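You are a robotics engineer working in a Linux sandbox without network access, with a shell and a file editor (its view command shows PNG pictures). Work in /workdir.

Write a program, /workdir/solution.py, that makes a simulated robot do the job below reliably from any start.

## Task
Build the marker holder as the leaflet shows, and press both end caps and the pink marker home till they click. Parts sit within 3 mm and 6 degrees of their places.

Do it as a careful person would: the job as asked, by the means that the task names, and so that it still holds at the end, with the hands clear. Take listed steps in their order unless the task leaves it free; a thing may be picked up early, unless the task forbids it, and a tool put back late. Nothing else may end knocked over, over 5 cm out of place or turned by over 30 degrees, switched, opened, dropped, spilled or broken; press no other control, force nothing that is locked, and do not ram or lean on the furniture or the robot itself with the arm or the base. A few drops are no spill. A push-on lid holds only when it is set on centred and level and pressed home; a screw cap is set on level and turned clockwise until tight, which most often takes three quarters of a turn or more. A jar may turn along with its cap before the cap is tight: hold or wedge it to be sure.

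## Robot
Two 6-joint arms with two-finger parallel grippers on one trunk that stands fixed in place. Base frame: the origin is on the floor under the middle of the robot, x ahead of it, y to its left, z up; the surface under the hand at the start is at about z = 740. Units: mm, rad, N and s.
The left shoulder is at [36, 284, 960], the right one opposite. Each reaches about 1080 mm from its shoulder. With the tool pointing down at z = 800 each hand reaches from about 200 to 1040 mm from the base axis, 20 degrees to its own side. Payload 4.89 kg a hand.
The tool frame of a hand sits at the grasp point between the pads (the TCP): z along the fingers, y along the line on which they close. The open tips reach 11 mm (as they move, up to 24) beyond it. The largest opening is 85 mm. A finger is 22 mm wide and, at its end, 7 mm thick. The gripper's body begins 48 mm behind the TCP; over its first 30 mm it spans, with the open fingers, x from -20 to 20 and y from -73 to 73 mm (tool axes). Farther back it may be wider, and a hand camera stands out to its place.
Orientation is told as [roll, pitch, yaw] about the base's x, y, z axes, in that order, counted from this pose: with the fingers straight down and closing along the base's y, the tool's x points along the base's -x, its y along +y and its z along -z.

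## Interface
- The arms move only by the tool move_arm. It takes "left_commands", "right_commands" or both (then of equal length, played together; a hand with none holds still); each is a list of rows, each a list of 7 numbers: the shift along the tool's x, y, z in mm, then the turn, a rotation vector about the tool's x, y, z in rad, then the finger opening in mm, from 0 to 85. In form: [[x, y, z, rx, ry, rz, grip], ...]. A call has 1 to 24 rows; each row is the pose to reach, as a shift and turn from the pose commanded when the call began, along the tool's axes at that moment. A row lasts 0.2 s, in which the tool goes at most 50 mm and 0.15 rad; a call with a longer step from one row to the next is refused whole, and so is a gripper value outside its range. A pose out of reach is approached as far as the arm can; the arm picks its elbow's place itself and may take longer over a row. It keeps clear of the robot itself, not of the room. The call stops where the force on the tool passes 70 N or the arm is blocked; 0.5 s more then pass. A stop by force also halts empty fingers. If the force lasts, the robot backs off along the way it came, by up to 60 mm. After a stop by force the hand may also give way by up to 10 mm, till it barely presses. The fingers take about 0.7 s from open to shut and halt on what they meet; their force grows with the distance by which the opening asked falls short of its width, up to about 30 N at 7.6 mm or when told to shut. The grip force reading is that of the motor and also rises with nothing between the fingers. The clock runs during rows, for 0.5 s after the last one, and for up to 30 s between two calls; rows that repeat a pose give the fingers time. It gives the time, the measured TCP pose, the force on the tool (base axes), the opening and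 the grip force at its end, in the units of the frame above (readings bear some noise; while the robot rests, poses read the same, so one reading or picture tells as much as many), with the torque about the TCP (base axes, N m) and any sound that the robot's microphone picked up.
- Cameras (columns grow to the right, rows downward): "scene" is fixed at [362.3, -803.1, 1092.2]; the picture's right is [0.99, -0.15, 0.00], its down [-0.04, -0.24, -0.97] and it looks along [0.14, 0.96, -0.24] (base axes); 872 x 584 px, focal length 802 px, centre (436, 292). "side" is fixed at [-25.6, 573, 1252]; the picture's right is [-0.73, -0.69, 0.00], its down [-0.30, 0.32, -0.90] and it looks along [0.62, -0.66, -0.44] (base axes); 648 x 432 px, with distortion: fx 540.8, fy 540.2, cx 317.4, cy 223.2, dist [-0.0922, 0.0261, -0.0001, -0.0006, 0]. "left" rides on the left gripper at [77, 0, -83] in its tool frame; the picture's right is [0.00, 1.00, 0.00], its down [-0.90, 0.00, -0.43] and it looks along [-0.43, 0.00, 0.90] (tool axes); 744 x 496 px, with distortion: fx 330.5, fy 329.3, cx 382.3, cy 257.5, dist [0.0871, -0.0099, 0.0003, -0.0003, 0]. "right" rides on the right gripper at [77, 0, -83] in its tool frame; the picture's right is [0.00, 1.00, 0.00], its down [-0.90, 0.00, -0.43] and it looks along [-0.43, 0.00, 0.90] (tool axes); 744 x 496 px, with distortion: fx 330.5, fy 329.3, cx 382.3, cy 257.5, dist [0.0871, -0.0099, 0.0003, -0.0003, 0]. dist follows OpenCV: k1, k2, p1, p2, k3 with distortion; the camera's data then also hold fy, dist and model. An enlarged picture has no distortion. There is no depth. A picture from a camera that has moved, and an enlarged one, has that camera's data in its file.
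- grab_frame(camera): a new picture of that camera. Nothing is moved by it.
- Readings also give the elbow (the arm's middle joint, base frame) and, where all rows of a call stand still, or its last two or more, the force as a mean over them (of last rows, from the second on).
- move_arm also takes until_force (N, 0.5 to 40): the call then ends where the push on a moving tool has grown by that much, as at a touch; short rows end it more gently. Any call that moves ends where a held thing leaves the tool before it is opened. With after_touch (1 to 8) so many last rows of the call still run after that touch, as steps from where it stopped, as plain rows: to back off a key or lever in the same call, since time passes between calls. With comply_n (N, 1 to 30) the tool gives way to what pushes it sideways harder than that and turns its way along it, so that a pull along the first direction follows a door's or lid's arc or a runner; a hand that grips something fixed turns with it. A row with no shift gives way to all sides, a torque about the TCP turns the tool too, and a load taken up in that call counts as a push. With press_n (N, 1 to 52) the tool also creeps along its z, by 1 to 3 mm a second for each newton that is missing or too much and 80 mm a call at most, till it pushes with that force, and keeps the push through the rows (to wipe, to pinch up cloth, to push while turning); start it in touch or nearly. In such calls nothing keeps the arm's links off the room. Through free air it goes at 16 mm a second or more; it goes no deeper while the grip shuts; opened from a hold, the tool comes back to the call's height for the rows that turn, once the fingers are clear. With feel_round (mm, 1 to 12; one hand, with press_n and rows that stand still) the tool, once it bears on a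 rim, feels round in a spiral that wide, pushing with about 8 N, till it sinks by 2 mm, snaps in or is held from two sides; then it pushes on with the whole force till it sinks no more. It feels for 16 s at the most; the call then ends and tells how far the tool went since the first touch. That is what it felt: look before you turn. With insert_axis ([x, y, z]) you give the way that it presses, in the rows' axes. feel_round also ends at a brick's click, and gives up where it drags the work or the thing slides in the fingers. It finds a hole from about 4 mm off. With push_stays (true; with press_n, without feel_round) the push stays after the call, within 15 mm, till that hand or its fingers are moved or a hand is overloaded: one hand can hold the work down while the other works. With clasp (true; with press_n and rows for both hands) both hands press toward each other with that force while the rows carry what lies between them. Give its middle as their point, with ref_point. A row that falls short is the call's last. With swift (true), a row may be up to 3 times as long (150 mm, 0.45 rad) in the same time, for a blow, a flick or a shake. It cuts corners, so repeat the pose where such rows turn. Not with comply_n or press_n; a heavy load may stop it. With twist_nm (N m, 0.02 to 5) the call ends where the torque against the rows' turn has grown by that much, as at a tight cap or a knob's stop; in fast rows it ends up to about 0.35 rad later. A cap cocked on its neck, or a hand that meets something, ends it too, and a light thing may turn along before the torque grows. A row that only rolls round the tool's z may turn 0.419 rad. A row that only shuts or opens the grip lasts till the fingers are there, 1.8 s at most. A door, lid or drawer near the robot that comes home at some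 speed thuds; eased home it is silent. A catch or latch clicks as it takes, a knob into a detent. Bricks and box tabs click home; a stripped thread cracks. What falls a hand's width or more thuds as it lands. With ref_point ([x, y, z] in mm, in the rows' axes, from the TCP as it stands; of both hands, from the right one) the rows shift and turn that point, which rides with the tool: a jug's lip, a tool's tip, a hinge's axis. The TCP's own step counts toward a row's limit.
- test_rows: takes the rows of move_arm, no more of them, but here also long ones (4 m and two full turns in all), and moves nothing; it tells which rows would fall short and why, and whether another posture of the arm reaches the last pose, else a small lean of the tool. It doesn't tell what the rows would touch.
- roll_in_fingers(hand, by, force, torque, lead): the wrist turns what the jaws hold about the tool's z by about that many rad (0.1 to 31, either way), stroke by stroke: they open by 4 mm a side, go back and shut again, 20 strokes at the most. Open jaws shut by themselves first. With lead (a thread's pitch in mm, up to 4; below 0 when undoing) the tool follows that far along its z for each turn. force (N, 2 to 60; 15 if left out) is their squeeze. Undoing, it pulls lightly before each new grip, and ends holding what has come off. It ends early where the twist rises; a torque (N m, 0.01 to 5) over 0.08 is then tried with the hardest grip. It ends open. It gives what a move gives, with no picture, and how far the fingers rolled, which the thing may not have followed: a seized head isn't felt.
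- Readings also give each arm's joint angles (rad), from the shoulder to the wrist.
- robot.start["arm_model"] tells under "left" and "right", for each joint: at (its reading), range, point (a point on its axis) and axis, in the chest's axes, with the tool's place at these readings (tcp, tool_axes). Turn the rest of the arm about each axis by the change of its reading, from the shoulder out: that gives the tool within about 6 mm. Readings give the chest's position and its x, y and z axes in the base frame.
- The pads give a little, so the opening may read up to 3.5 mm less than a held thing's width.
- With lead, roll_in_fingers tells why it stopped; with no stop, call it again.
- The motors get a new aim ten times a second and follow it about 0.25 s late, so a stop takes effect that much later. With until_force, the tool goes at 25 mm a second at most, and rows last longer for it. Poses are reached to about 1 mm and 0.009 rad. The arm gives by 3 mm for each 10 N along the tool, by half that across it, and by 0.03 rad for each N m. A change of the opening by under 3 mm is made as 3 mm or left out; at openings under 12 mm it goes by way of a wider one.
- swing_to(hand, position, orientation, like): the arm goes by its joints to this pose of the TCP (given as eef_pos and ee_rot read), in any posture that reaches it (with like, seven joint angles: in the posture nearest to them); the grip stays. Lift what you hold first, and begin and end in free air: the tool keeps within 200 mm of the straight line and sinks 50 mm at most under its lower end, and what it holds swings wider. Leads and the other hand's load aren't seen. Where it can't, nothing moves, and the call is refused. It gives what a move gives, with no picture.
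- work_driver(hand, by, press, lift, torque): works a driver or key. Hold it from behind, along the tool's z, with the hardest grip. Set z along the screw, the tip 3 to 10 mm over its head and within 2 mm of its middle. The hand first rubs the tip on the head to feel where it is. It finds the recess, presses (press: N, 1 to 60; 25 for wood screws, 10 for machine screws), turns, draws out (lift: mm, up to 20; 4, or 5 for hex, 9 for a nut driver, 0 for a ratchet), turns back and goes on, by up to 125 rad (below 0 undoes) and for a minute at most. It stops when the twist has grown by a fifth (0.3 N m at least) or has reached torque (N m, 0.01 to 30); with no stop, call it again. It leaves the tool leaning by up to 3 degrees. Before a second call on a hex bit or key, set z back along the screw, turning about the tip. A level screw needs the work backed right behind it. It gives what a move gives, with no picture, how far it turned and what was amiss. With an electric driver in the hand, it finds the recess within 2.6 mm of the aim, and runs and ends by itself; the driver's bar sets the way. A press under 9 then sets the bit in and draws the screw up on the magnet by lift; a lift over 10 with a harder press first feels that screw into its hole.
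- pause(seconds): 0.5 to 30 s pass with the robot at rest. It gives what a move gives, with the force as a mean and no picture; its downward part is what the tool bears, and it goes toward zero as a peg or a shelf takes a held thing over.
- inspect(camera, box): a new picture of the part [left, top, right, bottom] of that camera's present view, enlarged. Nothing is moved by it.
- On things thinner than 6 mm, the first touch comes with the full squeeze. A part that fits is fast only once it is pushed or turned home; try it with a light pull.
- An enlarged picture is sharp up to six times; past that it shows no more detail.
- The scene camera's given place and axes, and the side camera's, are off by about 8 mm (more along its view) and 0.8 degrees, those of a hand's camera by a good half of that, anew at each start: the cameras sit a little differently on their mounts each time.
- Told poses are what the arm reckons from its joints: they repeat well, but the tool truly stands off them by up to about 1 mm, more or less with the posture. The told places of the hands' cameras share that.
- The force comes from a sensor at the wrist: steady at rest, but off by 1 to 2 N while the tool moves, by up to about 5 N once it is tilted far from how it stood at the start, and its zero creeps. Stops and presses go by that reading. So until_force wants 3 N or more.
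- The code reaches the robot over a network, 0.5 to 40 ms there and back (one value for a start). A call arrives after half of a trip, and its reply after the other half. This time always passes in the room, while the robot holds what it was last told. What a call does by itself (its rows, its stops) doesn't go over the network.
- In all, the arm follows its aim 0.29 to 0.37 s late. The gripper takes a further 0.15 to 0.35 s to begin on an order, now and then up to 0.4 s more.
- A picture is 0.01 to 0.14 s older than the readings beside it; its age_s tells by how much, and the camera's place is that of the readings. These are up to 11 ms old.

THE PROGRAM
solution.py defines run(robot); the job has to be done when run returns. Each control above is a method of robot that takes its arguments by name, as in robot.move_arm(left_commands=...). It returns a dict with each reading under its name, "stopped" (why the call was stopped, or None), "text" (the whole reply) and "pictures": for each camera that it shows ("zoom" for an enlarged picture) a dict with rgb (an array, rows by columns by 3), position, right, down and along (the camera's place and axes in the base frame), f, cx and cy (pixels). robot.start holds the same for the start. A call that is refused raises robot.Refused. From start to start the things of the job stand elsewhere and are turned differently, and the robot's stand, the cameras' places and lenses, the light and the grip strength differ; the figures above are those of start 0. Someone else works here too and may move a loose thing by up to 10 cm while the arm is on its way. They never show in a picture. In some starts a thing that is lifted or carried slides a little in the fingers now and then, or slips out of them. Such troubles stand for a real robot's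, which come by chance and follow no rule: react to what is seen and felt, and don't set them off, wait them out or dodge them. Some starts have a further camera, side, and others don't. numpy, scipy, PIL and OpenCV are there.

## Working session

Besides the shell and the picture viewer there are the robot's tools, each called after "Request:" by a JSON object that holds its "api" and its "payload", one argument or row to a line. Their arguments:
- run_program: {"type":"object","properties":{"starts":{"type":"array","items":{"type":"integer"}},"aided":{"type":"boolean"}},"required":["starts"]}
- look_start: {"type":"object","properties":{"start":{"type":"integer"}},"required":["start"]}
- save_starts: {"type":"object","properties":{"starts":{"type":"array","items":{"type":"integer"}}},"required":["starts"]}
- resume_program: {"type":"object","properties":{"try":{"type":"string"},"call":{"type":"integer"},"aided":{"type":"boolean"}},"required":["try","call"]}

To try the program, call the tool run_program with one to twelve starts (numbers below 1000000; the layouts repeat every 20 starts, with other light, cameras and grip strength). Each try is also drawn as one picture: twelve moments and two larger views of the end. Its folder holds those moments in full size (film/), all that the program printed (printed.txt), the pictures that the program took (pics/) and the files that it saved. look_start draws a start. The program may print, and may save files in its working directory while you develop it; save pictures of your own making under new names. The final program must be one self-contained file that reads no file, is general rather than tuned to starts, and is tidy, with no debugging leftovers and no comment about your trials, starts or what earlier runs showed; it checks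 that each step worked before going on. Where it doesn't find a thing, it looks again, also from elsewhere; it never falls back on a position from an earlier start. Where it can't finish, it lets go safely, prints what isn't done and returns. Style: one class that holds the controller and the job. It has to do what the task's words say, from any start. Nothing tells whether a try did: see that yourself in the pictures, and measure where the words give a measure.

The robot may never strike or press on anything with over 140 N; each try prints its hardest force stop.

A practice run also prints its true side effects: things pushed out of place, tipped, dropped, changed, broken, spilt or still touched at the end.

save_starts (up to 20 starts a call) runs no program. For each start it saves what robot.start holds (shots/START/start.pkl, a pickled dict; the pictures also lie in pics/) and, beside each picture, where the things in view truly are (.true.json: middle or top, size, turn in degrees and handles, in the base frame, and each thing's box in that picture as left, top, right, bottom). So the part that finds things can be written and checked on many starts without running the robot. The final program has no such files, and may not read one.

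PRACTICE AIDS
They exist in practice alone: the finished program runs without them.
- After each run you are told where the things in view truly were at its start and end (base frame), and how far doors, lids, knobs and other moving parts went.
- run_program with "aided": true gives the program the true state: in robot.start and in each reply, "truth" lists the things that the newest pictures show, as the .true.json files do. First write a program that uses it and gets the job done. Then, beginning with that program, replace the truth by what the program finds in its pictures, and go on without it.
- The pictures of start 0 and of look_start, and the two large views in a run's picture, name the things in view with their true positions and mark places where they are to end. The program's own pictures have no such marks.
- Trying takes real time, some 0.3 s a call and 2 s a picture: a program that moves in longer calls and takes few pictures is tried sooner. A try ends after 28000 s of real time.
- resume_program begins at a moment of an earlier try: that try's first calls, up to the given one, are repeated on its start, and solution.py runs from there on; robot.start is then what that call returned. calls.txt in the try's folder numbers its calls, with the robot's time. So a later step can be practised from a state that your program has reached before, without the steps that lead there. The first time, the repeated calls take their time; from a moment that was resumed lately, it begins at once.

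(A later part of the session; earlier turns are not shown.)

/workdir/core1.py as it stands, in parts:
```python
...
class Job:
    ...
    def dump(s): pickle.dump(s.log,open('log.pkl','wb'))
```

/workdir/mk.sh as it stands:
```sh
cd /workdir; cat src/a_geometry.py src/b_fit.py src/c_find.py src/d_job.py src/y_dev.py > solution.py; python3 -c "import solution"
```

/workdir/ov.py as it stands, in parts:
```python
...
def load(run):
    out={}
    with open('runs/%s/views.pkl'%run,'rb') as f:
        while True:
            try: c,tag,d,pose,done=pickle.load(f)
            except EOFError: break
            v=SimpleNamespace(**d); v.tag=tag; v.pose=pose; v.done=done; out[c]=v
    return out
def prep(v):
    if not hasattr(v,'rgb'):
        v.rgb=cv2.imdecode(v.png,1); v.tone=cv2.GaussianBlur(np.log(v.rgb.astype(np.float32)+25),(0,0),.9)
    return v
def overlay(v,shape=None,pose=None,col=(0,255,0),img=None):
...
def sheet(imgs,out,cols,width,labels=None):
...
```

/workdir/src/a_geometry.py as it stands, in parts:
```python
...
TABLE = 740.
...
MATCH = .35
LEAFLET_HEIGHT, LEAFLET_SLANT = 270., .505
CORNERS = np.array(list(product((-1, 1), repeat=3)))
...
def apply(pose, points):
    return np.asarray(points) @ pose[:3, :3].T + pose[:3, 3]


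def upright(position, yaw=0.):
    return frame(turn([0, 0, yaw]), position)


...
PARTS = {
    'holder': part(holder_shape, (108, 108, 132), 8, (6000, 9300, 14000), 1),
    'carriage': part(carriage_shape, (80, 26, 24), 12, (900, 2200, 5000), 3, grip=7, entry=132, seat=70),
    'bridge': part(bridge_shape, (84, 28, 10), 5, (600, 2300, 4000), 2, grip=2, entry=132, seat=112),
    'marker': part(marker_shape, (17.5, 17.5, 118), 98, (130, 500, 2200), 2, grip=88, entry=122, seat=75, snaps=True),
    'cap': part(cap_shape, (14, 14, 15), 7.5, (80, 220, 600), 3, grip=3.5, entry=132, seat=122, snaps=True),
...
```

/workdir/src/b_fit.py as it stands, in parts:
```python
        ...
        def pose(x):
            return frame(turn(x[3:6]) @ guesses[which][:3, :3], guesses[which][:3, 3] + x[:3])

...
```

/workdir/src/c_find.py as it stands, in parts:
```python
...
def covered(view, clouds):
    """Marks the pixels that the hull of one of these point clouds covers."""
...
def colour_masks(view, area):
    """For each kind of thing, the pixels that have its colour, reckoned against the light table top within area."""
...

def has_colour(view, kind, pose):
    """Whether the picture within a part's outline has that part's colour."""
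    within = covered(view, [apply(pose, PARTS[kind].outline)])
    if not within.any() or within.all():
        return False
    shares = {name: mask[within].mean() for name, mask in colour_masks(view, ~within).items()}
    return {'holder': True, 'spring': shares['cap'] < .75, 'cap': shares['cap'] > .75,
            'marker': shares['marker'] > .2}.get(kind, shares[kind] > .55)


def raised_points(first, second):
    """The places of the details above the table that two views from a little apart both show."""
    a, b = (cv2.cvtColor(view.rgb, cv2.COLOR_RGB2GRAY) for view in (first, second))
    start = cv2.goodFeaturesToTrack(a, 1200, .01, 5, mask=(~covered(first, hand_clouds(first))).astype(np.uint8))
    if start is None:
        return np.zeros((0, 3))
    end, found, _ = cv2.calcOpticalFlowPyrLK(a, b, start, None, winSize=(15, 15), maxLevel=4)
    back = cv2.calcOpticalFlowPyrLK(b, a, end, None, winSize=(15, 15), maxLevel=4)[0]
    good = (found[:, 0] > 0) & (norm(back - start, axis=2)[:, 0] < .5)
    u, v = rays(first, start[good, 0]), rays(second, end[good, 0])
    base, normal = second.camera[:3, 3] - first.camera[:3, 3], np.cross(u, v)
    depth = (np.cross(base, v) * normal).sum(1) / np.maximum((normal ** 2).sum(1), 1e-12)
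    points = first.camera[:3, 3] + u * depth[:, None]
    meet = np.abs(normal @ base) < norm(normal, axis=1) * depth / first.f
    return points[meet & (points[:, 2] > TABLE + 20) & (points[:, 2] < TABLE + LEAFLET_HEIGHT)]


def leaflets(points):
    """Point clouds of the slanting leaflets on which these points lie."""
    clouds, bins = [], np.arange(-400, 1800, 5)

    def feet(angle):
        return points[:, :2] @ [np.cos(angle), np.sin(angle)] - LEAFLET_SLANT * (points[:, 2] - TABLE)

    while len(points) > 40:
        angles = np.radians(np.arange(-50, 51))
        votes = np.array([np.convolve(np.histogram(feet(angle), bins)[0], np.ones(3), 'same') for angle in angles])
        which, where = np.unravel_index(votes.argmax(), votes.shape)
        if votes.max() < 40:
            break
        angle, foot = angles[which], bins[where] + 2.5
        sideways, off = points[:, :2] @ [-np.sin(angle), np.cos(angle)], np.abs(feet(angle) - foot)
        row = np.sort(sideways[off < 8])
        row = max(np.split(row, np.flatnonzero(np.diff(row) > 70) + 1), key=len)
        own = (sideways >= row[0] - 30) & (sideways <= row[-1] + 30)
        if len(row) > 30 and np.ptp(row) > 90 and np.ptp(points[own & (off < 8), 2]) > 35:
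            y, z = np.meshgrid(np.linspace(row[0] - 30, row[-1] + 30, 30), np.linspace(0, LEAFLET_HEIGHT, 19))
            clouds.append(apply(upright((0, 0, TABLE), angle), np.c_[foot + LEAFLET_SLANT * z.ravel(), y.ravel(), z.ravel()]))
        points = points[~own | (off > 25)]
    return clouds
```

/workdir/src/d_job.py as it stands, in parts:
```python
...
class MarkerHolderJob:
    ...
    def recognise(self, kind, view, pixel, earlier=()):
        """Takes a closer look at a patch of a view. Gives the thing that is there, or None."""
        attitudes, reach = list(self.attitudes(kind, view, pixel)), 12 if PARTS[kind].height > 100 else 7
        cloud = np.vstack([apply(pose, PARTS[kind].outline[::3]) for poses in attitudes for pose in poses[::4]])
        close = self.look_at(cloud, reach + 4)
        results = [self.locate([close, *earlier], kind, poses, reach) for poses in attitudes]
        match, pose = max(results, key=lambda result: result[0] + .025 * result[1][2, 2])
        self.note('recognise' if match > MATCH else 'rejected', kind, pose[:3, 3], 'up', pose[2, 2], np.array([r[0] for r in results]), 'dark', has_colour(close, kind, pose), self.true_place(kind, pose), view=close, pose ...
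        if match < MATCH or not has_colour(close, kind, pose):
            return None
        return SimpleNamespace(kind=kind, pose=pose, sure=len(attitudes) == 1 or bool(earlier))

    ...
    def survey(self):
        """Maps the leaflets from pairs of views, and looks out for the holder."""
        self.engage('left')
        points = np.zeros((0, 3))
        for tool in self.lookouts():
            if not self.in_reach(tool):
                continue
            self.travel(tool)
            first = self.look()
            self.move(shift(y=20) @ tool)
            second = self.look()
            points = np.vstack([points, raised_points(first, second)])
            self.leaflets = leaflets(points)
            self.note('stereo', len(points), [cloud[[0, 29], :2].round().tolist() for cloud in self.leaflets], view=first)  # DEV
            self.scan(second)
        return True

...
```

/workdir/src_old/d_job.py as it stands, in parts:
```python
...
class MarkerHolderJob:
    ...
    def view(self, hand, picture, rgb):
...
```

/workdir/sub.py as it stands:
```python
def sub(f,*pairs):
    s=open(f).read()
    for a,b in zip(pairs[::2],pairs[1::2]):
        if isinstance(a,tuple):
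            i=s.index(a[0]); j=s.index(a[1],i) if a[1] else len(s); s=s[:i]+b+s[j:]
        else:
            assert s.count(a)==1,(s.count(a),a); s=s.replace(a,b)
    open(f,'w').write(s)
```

View /tmp/o.png

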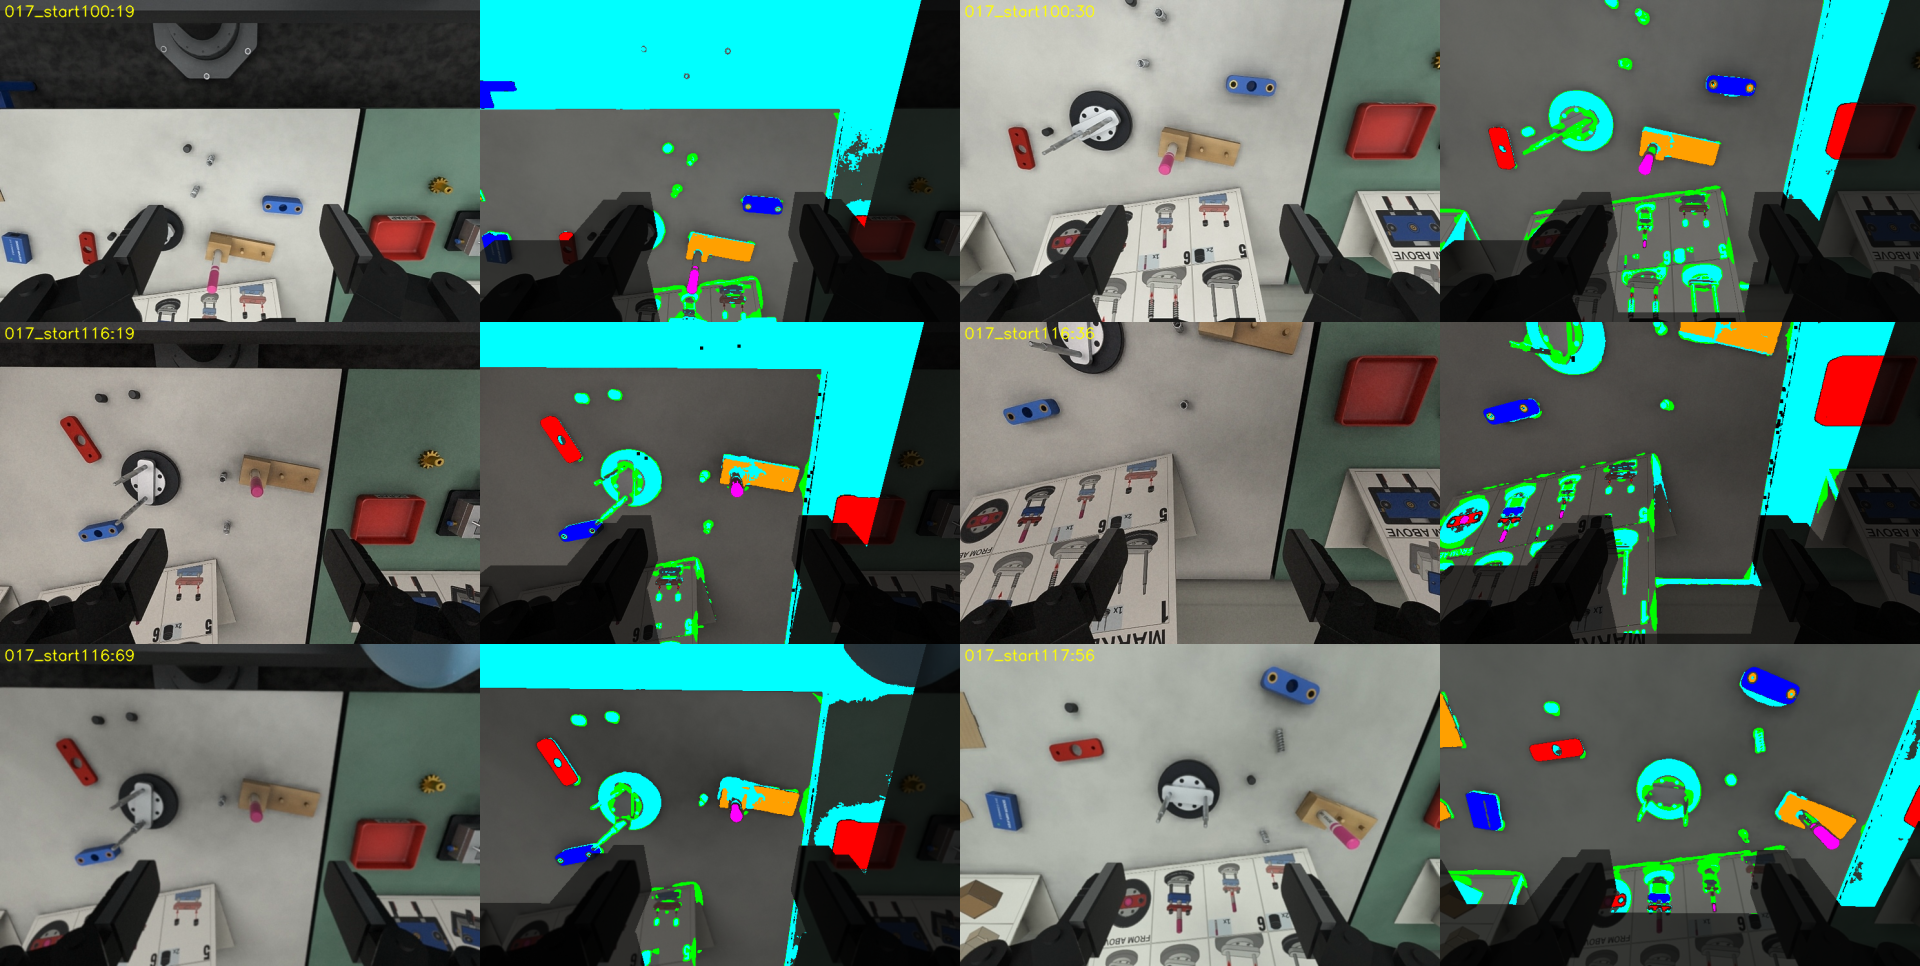

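```bash
cd /workdir; for s in 100 116 117 115; do grep stereo runs/017_start$s/log.txt | cut -c1-250| tail -n 3; echo; done; cat > lf.py <<'E'
import sys; A=sys.argv[1:]; sys.argv=['x']
exec(open('ov.py').read().split("if __name__")[0]); exec(open('src/c_find.py').read())
def cloud(run):
    V=load(run); P=[]
    for i in sorted(V):
        if V[i].tag[0]=='stereo' and i+1 in V and V[i+1].tag[0]=='scan': P.append(raised_points(prep(V[i]),prep(V[i+1])))
    return P
if __name__=='__main__':
    ims=[]
    for r in A:
        P=np.vstack(cloud(r)); im=np.full((550,600,3),255,np.uint8)
        f=lambda p:(int(300-p[1]*.4),int(550-p[0]*.4))
        for c in leaflets(P):
            cv2.polylines(im,[np.array([f(c[k]) for k in (0,29,-1,-30)])],True,(0,0,0),1)
        for p in P: cv2.circle(im,f(p),1,tuple(int(x) for x in cv2.applyColorMap(np.uint8([[np.clip(p[2]-740,0,255)]]),cv2.COLORMAP_JET)[0,0][::-1]),-1)
        ims.append(im)
    sheet(ims,'/tmp/o.png',3,600,A)
E
python3 lf.py 017_start100 017_start116 017_start117 017_start115 017_start118 017_start119
```

```text
24 stereo 577 [[[778.0, -191.0], [688.0, 271.0]], [[497.0, -53.0], [577.0, 178.0]]] #8
28 stereo 1057 [[[778.0, -196.0], [696.0, 274.0]], [[497.0, -53.0], [577.0, 178.0]]] #10
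32 stereo 1522 [[[779.0, -199.0], [696.0, 274.0]], [[776.0, -521.0], [760.0, -302.0]], [[698.0, -128.0], [698.0, 175.0]], [[497.0, -53.0], [577.0, 178.0]]] #12

24 stereo 1026 [[[671.0, -318.0], [566.0, 139.0]], [[602.0, 413.0], [594.0, 568.0]], [[387.0, 91.0], [318.0, 231.0]]] #8
28 stereo 1219 [[[665.0, -318.0], [575.0, 145.0]], [[602.0, 413.0], [594.0, 568.0]], [[387.0, 91.0], [318.0, 231.0]]] #10
32 stereo 1783 [[[680.0, -335.0], [571.0, 140.0]], [[602.0, 413.0], [594.0, 568.0]], [[387.0, 91.0], [318.0, 231.0]]] #12

21 stereo 167 [[[1010.0, -192.0], [943.0, 233.0]]] #7
25 stereo 509 [[[1005.0, -193.0], [932.0, 270.0]], [[953.0, 480.0], [973.0, 669.0]]] #9
34 stereo 779 [[[1005.0, -193.0], [932.0, 270.0]], [[953.0, 480.0], [973.0, 669.0]]] #12

24 stereo 903 [[[675.0, -240.0], [691.0, 236.0]], [[658.0, 331.0], [658.0, 621.0]]] #8
27 stereo 1462 [[[666.0, -230.0], [691.0, 237.0]], [[668.0, 304.0], [651.0, 619.0]]] #10
32 stereo 1918 [[[666.0, -235.0], [691.0, 237.0]], [[668.0, 304.0], [651.0, 619.0]]] #12
```

View /tmp/o.png

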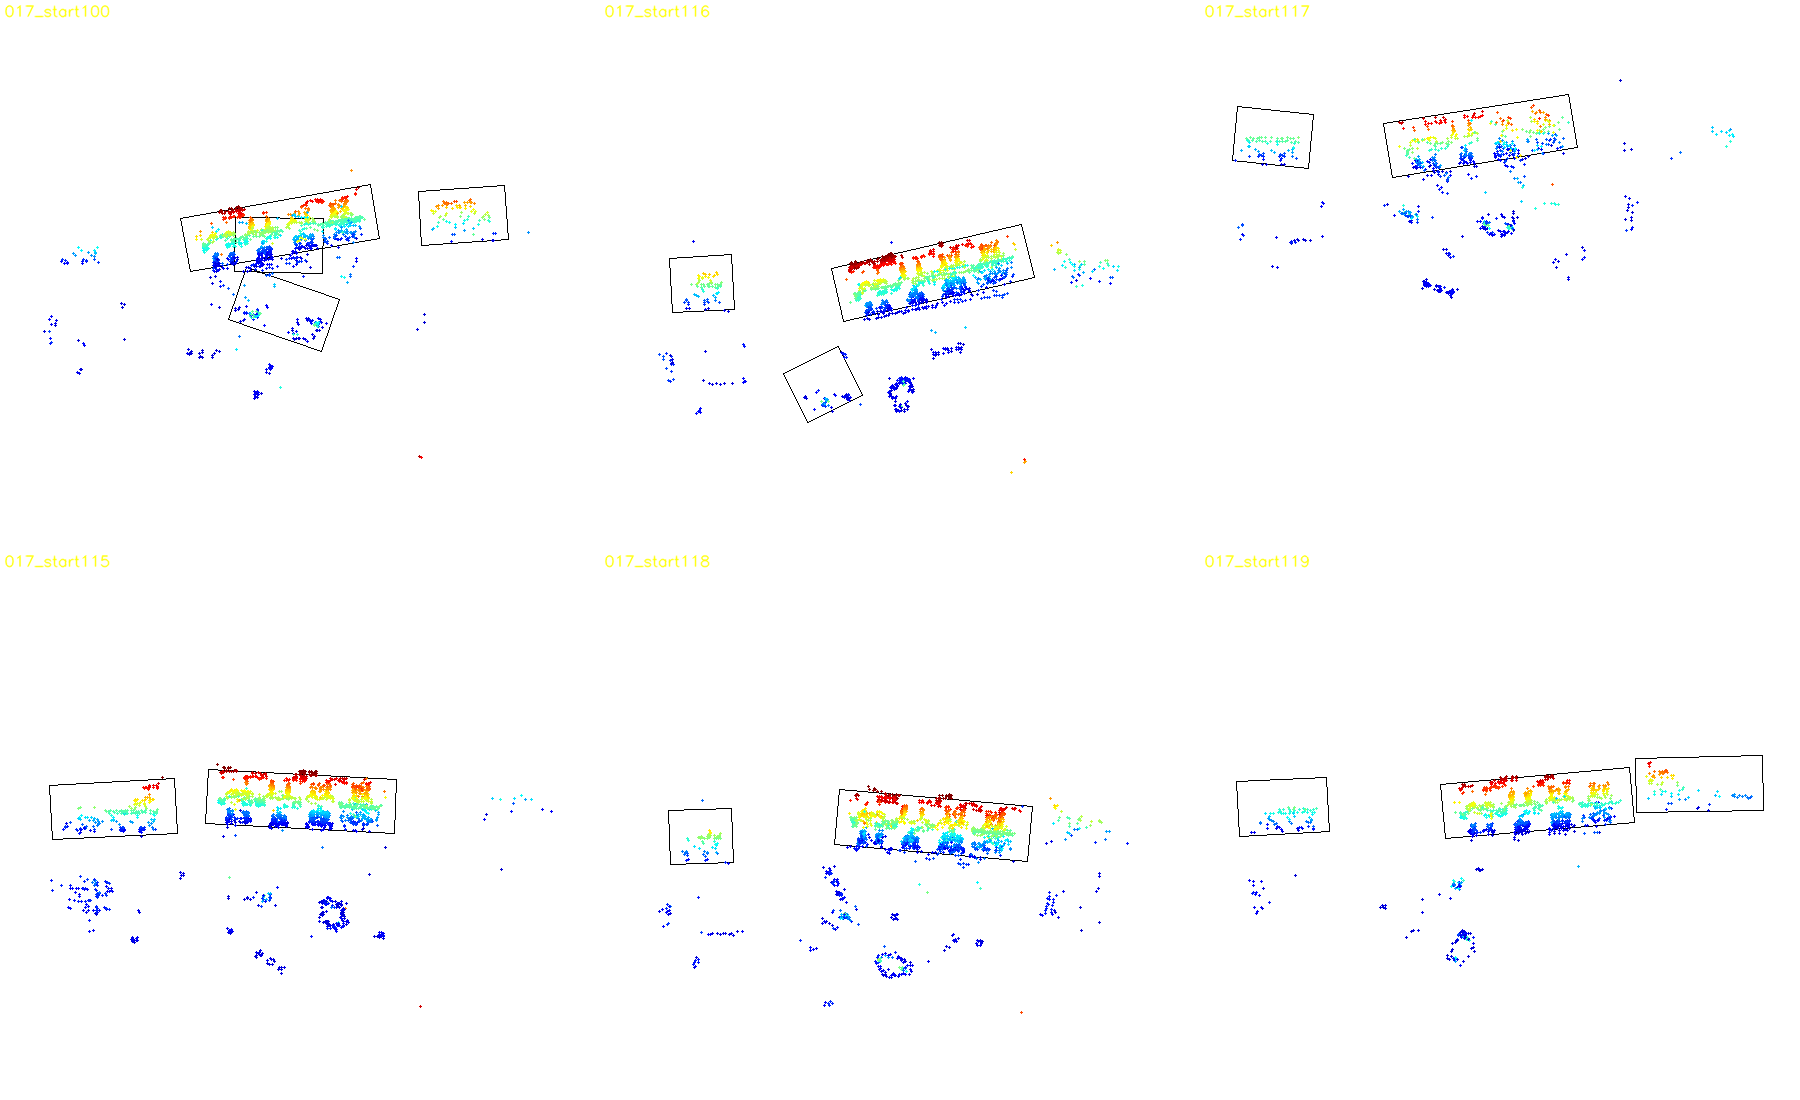

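```bash
cd /workdir; cat > t6.py <<'E'
import json,glob,numpy as np
for i in range(20):
    T={}
    for s in (i,i+20):
      for f in glob.glob('shots/%d/**/*.true.json'%s,recursive=True):
        d=json.load(open(f)); d=d if isinstance(d,list) else d.get('things',d)
        for t in d:
            c=t.get('centre') or t.get('middle')
            if c: T[t['name'],tuple(c)]=t
    L=[(k,t) for k,t in T.items() if 'leaflet' in k[0]]
    m=[t for k,t in L if k[0]=='holder leaflet']
    if not m: print(i,'no main'); continue
    m=m[0]; c=np.array(m['centre']); foot=c[0]-68
    P=[(k[0],np.array(k[1])) for k in T if k[0] in('coil spring','blue carriage','red bridge','end cap','pink marker','holder base','peg board')]
    far=max(P,key=lambda p:p[1][0])
    print(i,'main',c[:2],m['yaw'],m.get('size'),'far',far[0][-6:],(far[1][:2]-[foot,c[1]]),[(k[0][:7],(np.array(k[1])-c)[:2].tolist(),t.get('size')[0]) for k,t in L if t is not m and k[0]!='holder leaflet'])
E
python3 t6.py
```

```text
0 main [821.  51.] -81.0 [420.0, 193.0, 265.0] far bridge [-150. -231.] [('mailer ', [26.0, -581.0], 420.0)]
1 main [ 700. -155.] -85.0 [420.0, 193.0, 265.0] far spring [-99. 320.] []
2 main [724. -81.] -85.0 [420.0, 193.0, 265.0] far  board [-92. 343.] [('mailer ', [73.0, -449.0], 420.0)]
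3 main [897. -93.] -90.0 [420.0, 193.0, 265.0] far spring [-70. 262.] []
4 no main
5 main [695.  99.] -93.0 [420.0, 193.0, 265.0] far spring [-152.  -61.] [('mailer ', [52.0, -629.0], 420.0)]
6 main [722.  37.] -82.0 [420.0, 193.0, 265.0] far nd cap [-82. 101.] [('mailer ', [25.0, -617.0], 420.0)]
7 main [833.  -4.] -96.0 [420.0, 193.0, 265.0] far nd cap [-104. -142.] [('mailer ', [14.0, -626.0], 420.0)]
8 main [764.  37.] -99.0 [420.0, 193.0, 265.0] far  board [-114.   97.] [('mailer ', [33.0, -667.0], 420.0)]
9 main [717.  47.] -109.0 [420.0, 193.0, 265.0] far marker [-147.  209.] [('mailer ', [30.0, -527.0], 420.0)]
10 main [819. -21.] -93.0 [420.0, 193.0, 265.0] far nd cap [-153. -140.] []
11 main [726. -28.] -81.0 [420.0, 193.0, 265.0] far rriage [-33. 299.] [('mailer ', [21.0, -552.0], 420.0), ('gripper', [-29.0, 678.0], 420.0)]
12 main [752.  63.] -90.0 [420.0, 193.0, 265.0] far nd cap [-63.  74.] [('mailer ', [45.0, -593.0], 420.0)]
13 main [ 689. -101.] -84.0 [420.0, 193.0, 265.0] far spring [-105.  101.] [('mailer ', [108.0, -479.0], 420.0)]
14 main [761.  32.] -91.0 [420.0, 193.0, 265.0] far bridge [-120.  -15.] [('mailer ', [36.0, -562.0], 420.0)]
15 main [768.  -3.] -93.0 [420.0, 193.0, 265.0] far bridge [ -99. -186.] [('mailer ', [29.0, -677.0], 420.0)]
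16 main [712. -75.] -77.0 [420.0, 193.0, 265.0] far rriage [-146.  -46.] [('mailer ', [35.0, -505.0], 420.0), ('gripper', [-15.0, 725.0], 420.0)]
17 no main
18 main [719. -85.] -95.0 [420.0, 193.0, 265.0] far rriage [-104.  246.] [('mailer ', [28.0, -495.0], 420.0)]
19 main [ 753. -105.] -86.0 [420.0, 193.0, 265.0] far nd cap [-107.  116.] [('mailer ', [44.0, -475.0], 420.0), ('gripper', [-6.0, 755.0], 420.0)]
```

```bash
cd /workdir; cat > pk.py <<'E'
"""python3 pk.py cols width RUN:idx.. (neg = no overlay)"""
import sys; A=sys.argv[1:]; sys.argv=['x']
exec(open('ov.py').read().split("if __name__")[0])
C={};ims=[]
for a in A[2:]:
    r,i=a.split(':'); i=int(i)
    if r not in C: C[r]=load(r if 'start' in r else r.replace('_','_start'))
    v=prep(C[r][abs(i)]); ims.append(overlay(v) if i>0 else v.rgb)
sheet(ims,'/tmp/o.png',int(A[0]),int(A[1]),A[2:])
E
python3 pk.py 4 450 017_115:-112 017_119:-78 017_119:-79 017_119:-80 017_118:42 017_118:44 017_118:60 017_118:62 017_116:175 017_116:182 017_117:57 016_110:40
```

```text
(no output)
```

View /tmp/o.png

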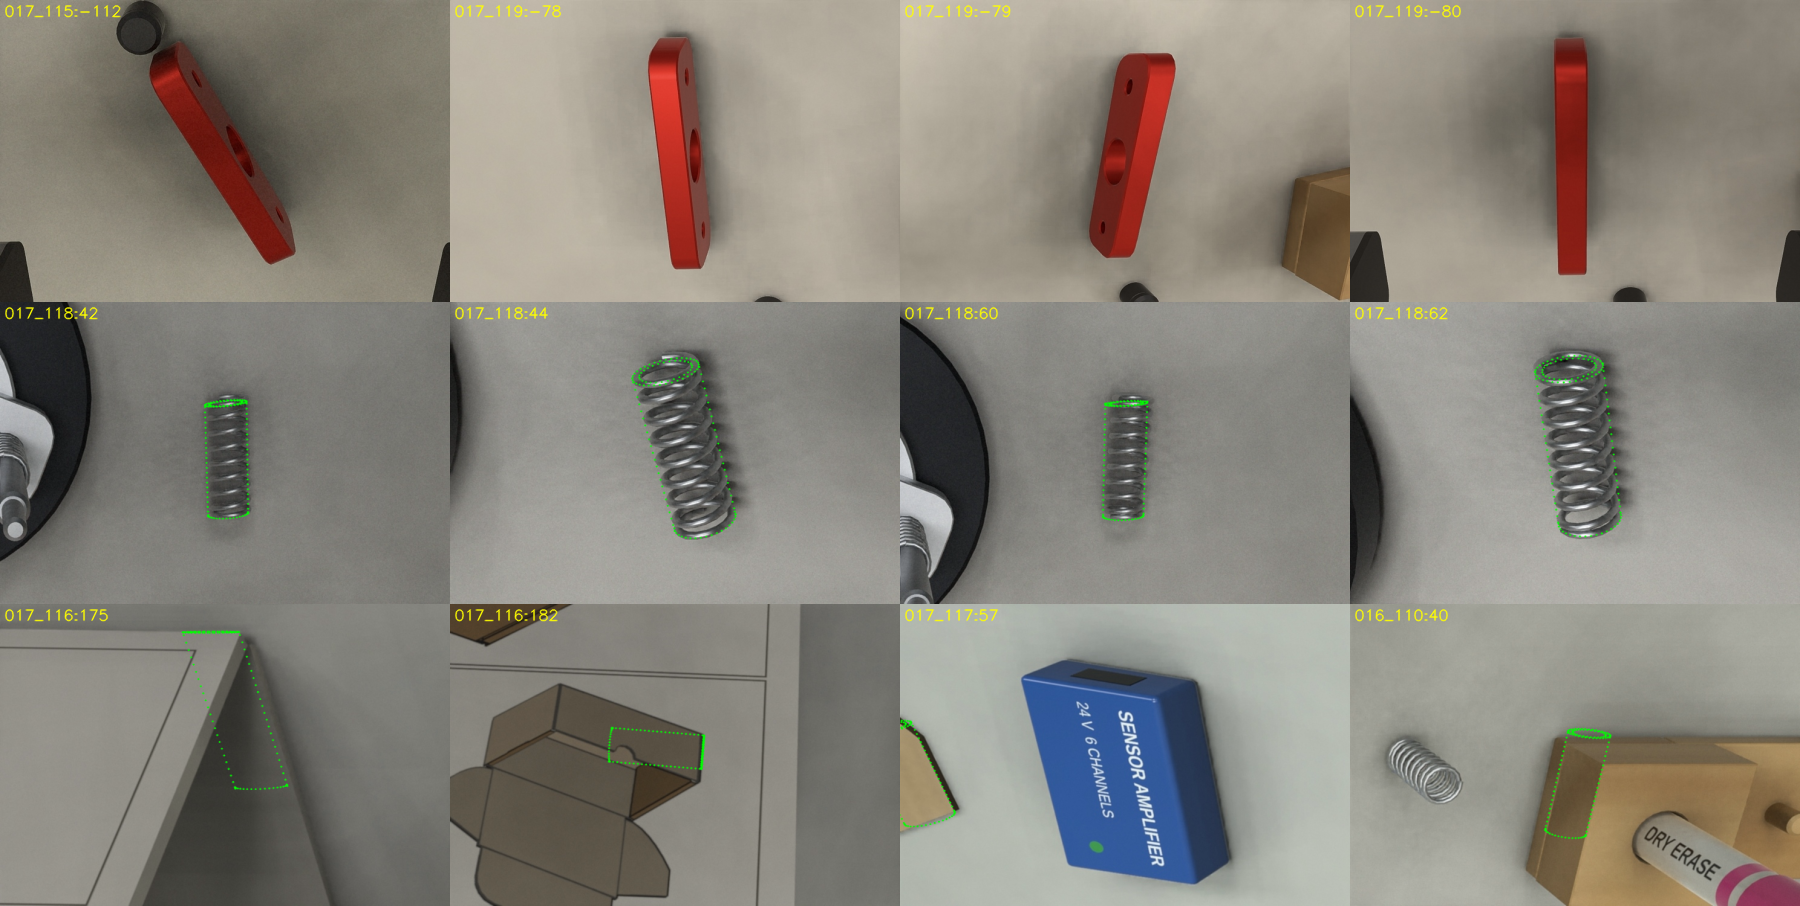

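```bash
cd /workdir; cat > t7.py <<'E'
import sys; sys.argv=['x']
exec(open('ov.py').read().split("if __name__")[0]); exec(open('src/c_find.py').read())
import glob,re
R={True:[],False:[]}
for d in sorted(glob.glob('runs/01[567]_*')):
    run=d[5:]; V=load(run); L={int(l.split('#')[-1]):l for l in open(d+'/log.txt') if '#' in l}
    for i,v in V.items():
        if v.tag in(('recognise','spring'),('rejected','spring')):
            b=re.findall(r'\[([^\]]*)\]',L[i]); m=max(map(float,b[1].split()))
            if m<.25 or len(b)<3: continue
            good=max(abs(float(x)) for x in b[2].split())<14
            prep(v); w=covered(v,[apply(v.pose,PARTS['spring'].outline)])
            if not w.any(): continue
            s=v.f/(inv(v.camera)@v.pose)[2,3]; g=v.tone.mean(2)
            R[good].append((round(float(np.median(np.abs(g-cv2.GaussianBlur(g,(0,0),1.5*s))[w])),3),m,run[:3]+run[9:],i))
for k in R: print(k,len(R[k]),sorted(R[k],reverse=not k)[:8],np.median([a[0] for a in R[k]]))
E
python3 t7.py
```

```text
True 67 [(0.068, 0.52, '017118', 42), (0.078, 0.49, '017118', 60), (0.08, 0.45, '015105', 26), (0.081, 0.7, '017117', 49), (0.086, 0.78, '015110', 29), (0.087, 0.68, '015109', 26), (0.087, 0.75, '016110', 28), (0.087, 0.82, '016110', 27)] 0.118
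False 41 [(0.113, 0.34, '017117', 32), (0.105, 0.36, '017116', 141), (0.1, 0.33, '017116', 135), (0.099, 0.33, '017116', 118), (0.096, 0.33, '017116', 149), (0.092, 0.36, '017116', 119), (0.088, 0.26, '016110', 53), (0.087, 0.35, '017116', 139)] 0.022
```

```bash
cd /workdir; python3 - <<'E'
from sub import sub
sub('src/a_geometry.py',"LEAFLET_HEIGHT, LEAFLET_SLANT = 270., .505","LEAFLET_WIDTH, LEAFLET_HEIGHT, LEAFLET_SLANT = 420., 270., .505")
sub('src/c_find.py',
('def leaflets(',None),'''def slanting_plane(points, angles):
    """The leaflet's plane that holds most points: its angle, the distance of its foot, and their places along it."""
    bins = np.arange(-400, 1800, 5)
    feet = points[:, :2] @ [np.cos(angles), np.sin(angles)] - LEAFLET_SLANT * (points[:, 2:] - TABLE)
    votes = np.array([np.convolve(np.histogram(column, bins)[0], np.ones(3), 'same') for column in feet.T])
    which, where = np.unravel_index(votes.argmax(), votes.shape)
    angle, foot = angles[which], bins[where] + 2.5
    return angle, foot, np.sort(points[np.abs(feet[:, which] - foot) < 9, :2] @ [-np.sin(angle), np.cos(angle)])


def leaflet_cloud(angle, foot, *ends):
    y, z = (values.ravel() for values in np.meshgrid(np.linspace(*ends, 31), np.linspace(0, LEAFLET_HEIGHT, 19)))
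    return apply(upright((0, 0, TABLE), angle), np.c_[foot + LEAFLET_SLANT * z, y, z])


def leaflets(points):
    """Point clouds of the job's leaflet, which holds most of the points, and of the neighbours' on either side."""
    angle, foot, row = slanting_plane(points[points[:, 2] > TABLE + 40], np.radians(np.arange(-30, 31)))
    if len(row) < 60:
        return []
    start = row[np.argmax(np.searchsorted(row, row + LEAFLET_WIDTH - 20) - np.arange(len(row)))]
    low, high = np.percentile(row[(row >= start) & (row < start + LEAFLET_WIDTH - 20)], (1, 99))
    margin = max(35, LEAFLET_WIDTH - 15 - (high - low))
    clouds = [leaflet_cloud(angle, foot, low - margin, high + margin)]
    x, y, _ = clouds[0][15]
    behind = points[:, 0] - LEAFLET_SLANT * (points[:, 2] - TABLE) - x
    for side in (1, -1):
        beside = (side * (points[:, 1] - y) > 225) & (behind > -60) & (behind < 140) & (points[:, 2] > TABLE + 40)
        _, foot, row = slanting_plane(points[beside], np.zeros(1))
        seen = len(row) > 9 and row[-3] - row[2] > 50
        inner = min(np.percentile(side * row, 5) - 50, 420) if seen else 420
        clouds.append(leaflet_cloud(0, foot if seen else x - 40, side * inner, side * (inner + 500)))
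    return clouds


''',
('def has_colour','def raised_points'),'''def looks_like(view, kind, pose):
    """Whether the picture within a part's outline has that part's colour, or the fine pattern of a spring."""
    within = covered(view, [apply(pose, PARTS[kind].outline)])
    if not within.any() or within.all():
        return False
    shares = {name: mask[within].mean() for name, mask in colour_masks(view, ~within).items()}
    if kind == 'spring':
        grey, scale = view.tone.mean(2), view.f / norm(pose[:3, 3] - view.camera[:3, 3])
        return shares['cap'] < .9 and np.median(np.abs(grey - cv2.GaussianBlur(grey, (0, 0), 1.5 * scale))[within]) > .045
    return shares[kind] > {'holder': .2, 'cap': .75, 'marker': .2}.get(kind, .55)


''')
s=open('src/d_job.py').read().replace('has_colour','looks_like').replace('cloud[[0, 29], :2]','cloud[[0, 30], :2]'); open('src/d_job.py','w').write(s)
E
cat > t8.py <<'E'
import sys; sys.argv=['x']
exec(open('lf.py').read().split("if __name__=='__main__':\n    ims")[0])
import glob,json,pickle,os
def truth(i):
    T={}
    for s in (i,i+20):
      for f in glob.glob('shots/%d/**/*.true.json'%s,recursive=True):
        d=json.load(open(f)); d=d if isinstance(d,list) else d.get('things',d)
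        for t in d:
            if 'leaflet' in t['name']: T[t['name']]=t
    return T
for d in sorted(glob.glob('runs/01[567]_*')+glob.glob('runs/013_*')):
    run=d[5:]; f='/tmp/pts_%s.pkl'%run
    if not os.path.exists(f): pickle.dump(cloud(run),open(f,'wb'))
    P=pickle.load(open(f,'rb'))
    if not P: continue
    C=leaflets(np.vstack(P)); T=truth(int(run.split('start')[1])%20); out=''
    if 'holder leaflet' in T:
        m=T['holder leaflet']; F=upright((*m['centre'][:2],0),np.radians(m['yaw']+90)); e=apply(inv(F),C[0][[0,30]])[:,:2]+[68,0]; out='main ends(true frame) %s'%e.round().astype(int).tolist()
    for c,name,s in ((C[1],'gripper leaflet',1),(C[2],'mailer leaflet',-1)):
        out+=' | %s'%c[0,:2].round().astype(int)
        if name in T: out+=' true %d %d'%(T[name]['centre'][0]-68,T[name]['centre'][1]-210*s)
    print(run,out,[len(leaflets(np.vstack(P[:k]))) for k in range(1,len(P))])
E
python3 t8.py
```

```text
013_start3 main ends(true frame) [[-16, -215], [-24, 242]] | [798 400] | [ 868 -346] [0, 0, 3, 3, 3]
013_start4  | [1001  420] | [1001 -420] [0, 0, 0, 0, 3]
015_start105 main ends(true frame) [[-15, -225], [-7, 234]] | [576 420] | [ 662 -275] true 679 -320 [0, 3, 3, 3, 3]
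015_start107 main ends(true frame) [[-23, -224], [-23, 231]] | [712 358] | [ 702 -420] true 779 -420 [0, 0, 3, 3, 3]
015_start108 main ends(true frame) [[-23, -232], [-23, 228]] | [652 359] | [ 702 -382] true 729 -420 [0, 0, 3, 3, 3]
015_start109 main ends(true frame) [[-17, -233], [-17, 226]] | [595 420] | [ 658 -234] true 679 -270 [0, 0, 3, 3, 3]
015_start110 main ends(true frame) [[-15, -231], [-23, 226]] | [692 420] | [ 768 -291] [0, 0, 3, 3, 3]
015_start111 main ends(true frame) [[-17, -217], [-17, 236]] | [608 409] true 629 440 | [ 658 -329] true 679 -370 [0, 3, 3, 3, 3]
016_start108 main ends(true frame) [[-29, -229], [-21, 231]] | [648 368] | [ 708 -386] true 729 -420 [0, 0, 3, 3, 3]
016_start110 main ends(true frame) [[-15, -233], [-23, 225]] | [692 420] | [ 762 -288] [0, 0, 3, 3, 3]
016_start112 main ends(true frame) [[-22, -218], [-22, 239]] | [652 420] | [ 718 -285] true 729 -320 [0, 0, 3, 3, 3]
016_start113 main ends(true frame) [[-17, -221], [-25, 233]] | [638 404] | [ 718 -336] true 729 -370 [0, 3, 3, 3, 3]
016_start114 main ends(true frame) [[-25, -231], [-25, 230]] | [652 420] | [ 702 -281] true 729 -320 [0, 3, 3, 3, 3]
017_start100 main ends(true frame) [[-13, -230], [-21, 231]] | [702 420] | [ 768 -284] true 779 -320 [0, 0, 3, 3, 3]
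017_start115 main ends(true frame) [[-17, -225], [-17, 233]] | [662 309] | [ 644 -420] true 729 -470 [0, 3, 3, 3, 3]
017_start116 main ends(true frame) [[-21, -219], [-21, 233]] | [598 400] true 629 440 | [ 658 -359] true 679 -370 [0, 3, 3, 3, 3]
017_start117  | [962 420] | [ 928 -420] [0, 0, 0, 0, 3]
017_start118 main ends(true frame) [[-33, -226], [-33, 233]] | [588 403] | [ 628 -373] true 679 -370 [0, 3, 3, 3, 3]
017_start119 main ends(true frame) [[-7, -205], [-15, 236]] | [668 418] true 679 440 | [ 722 -324] true 729 -370 [0, 0, 3, 3, 3]
```

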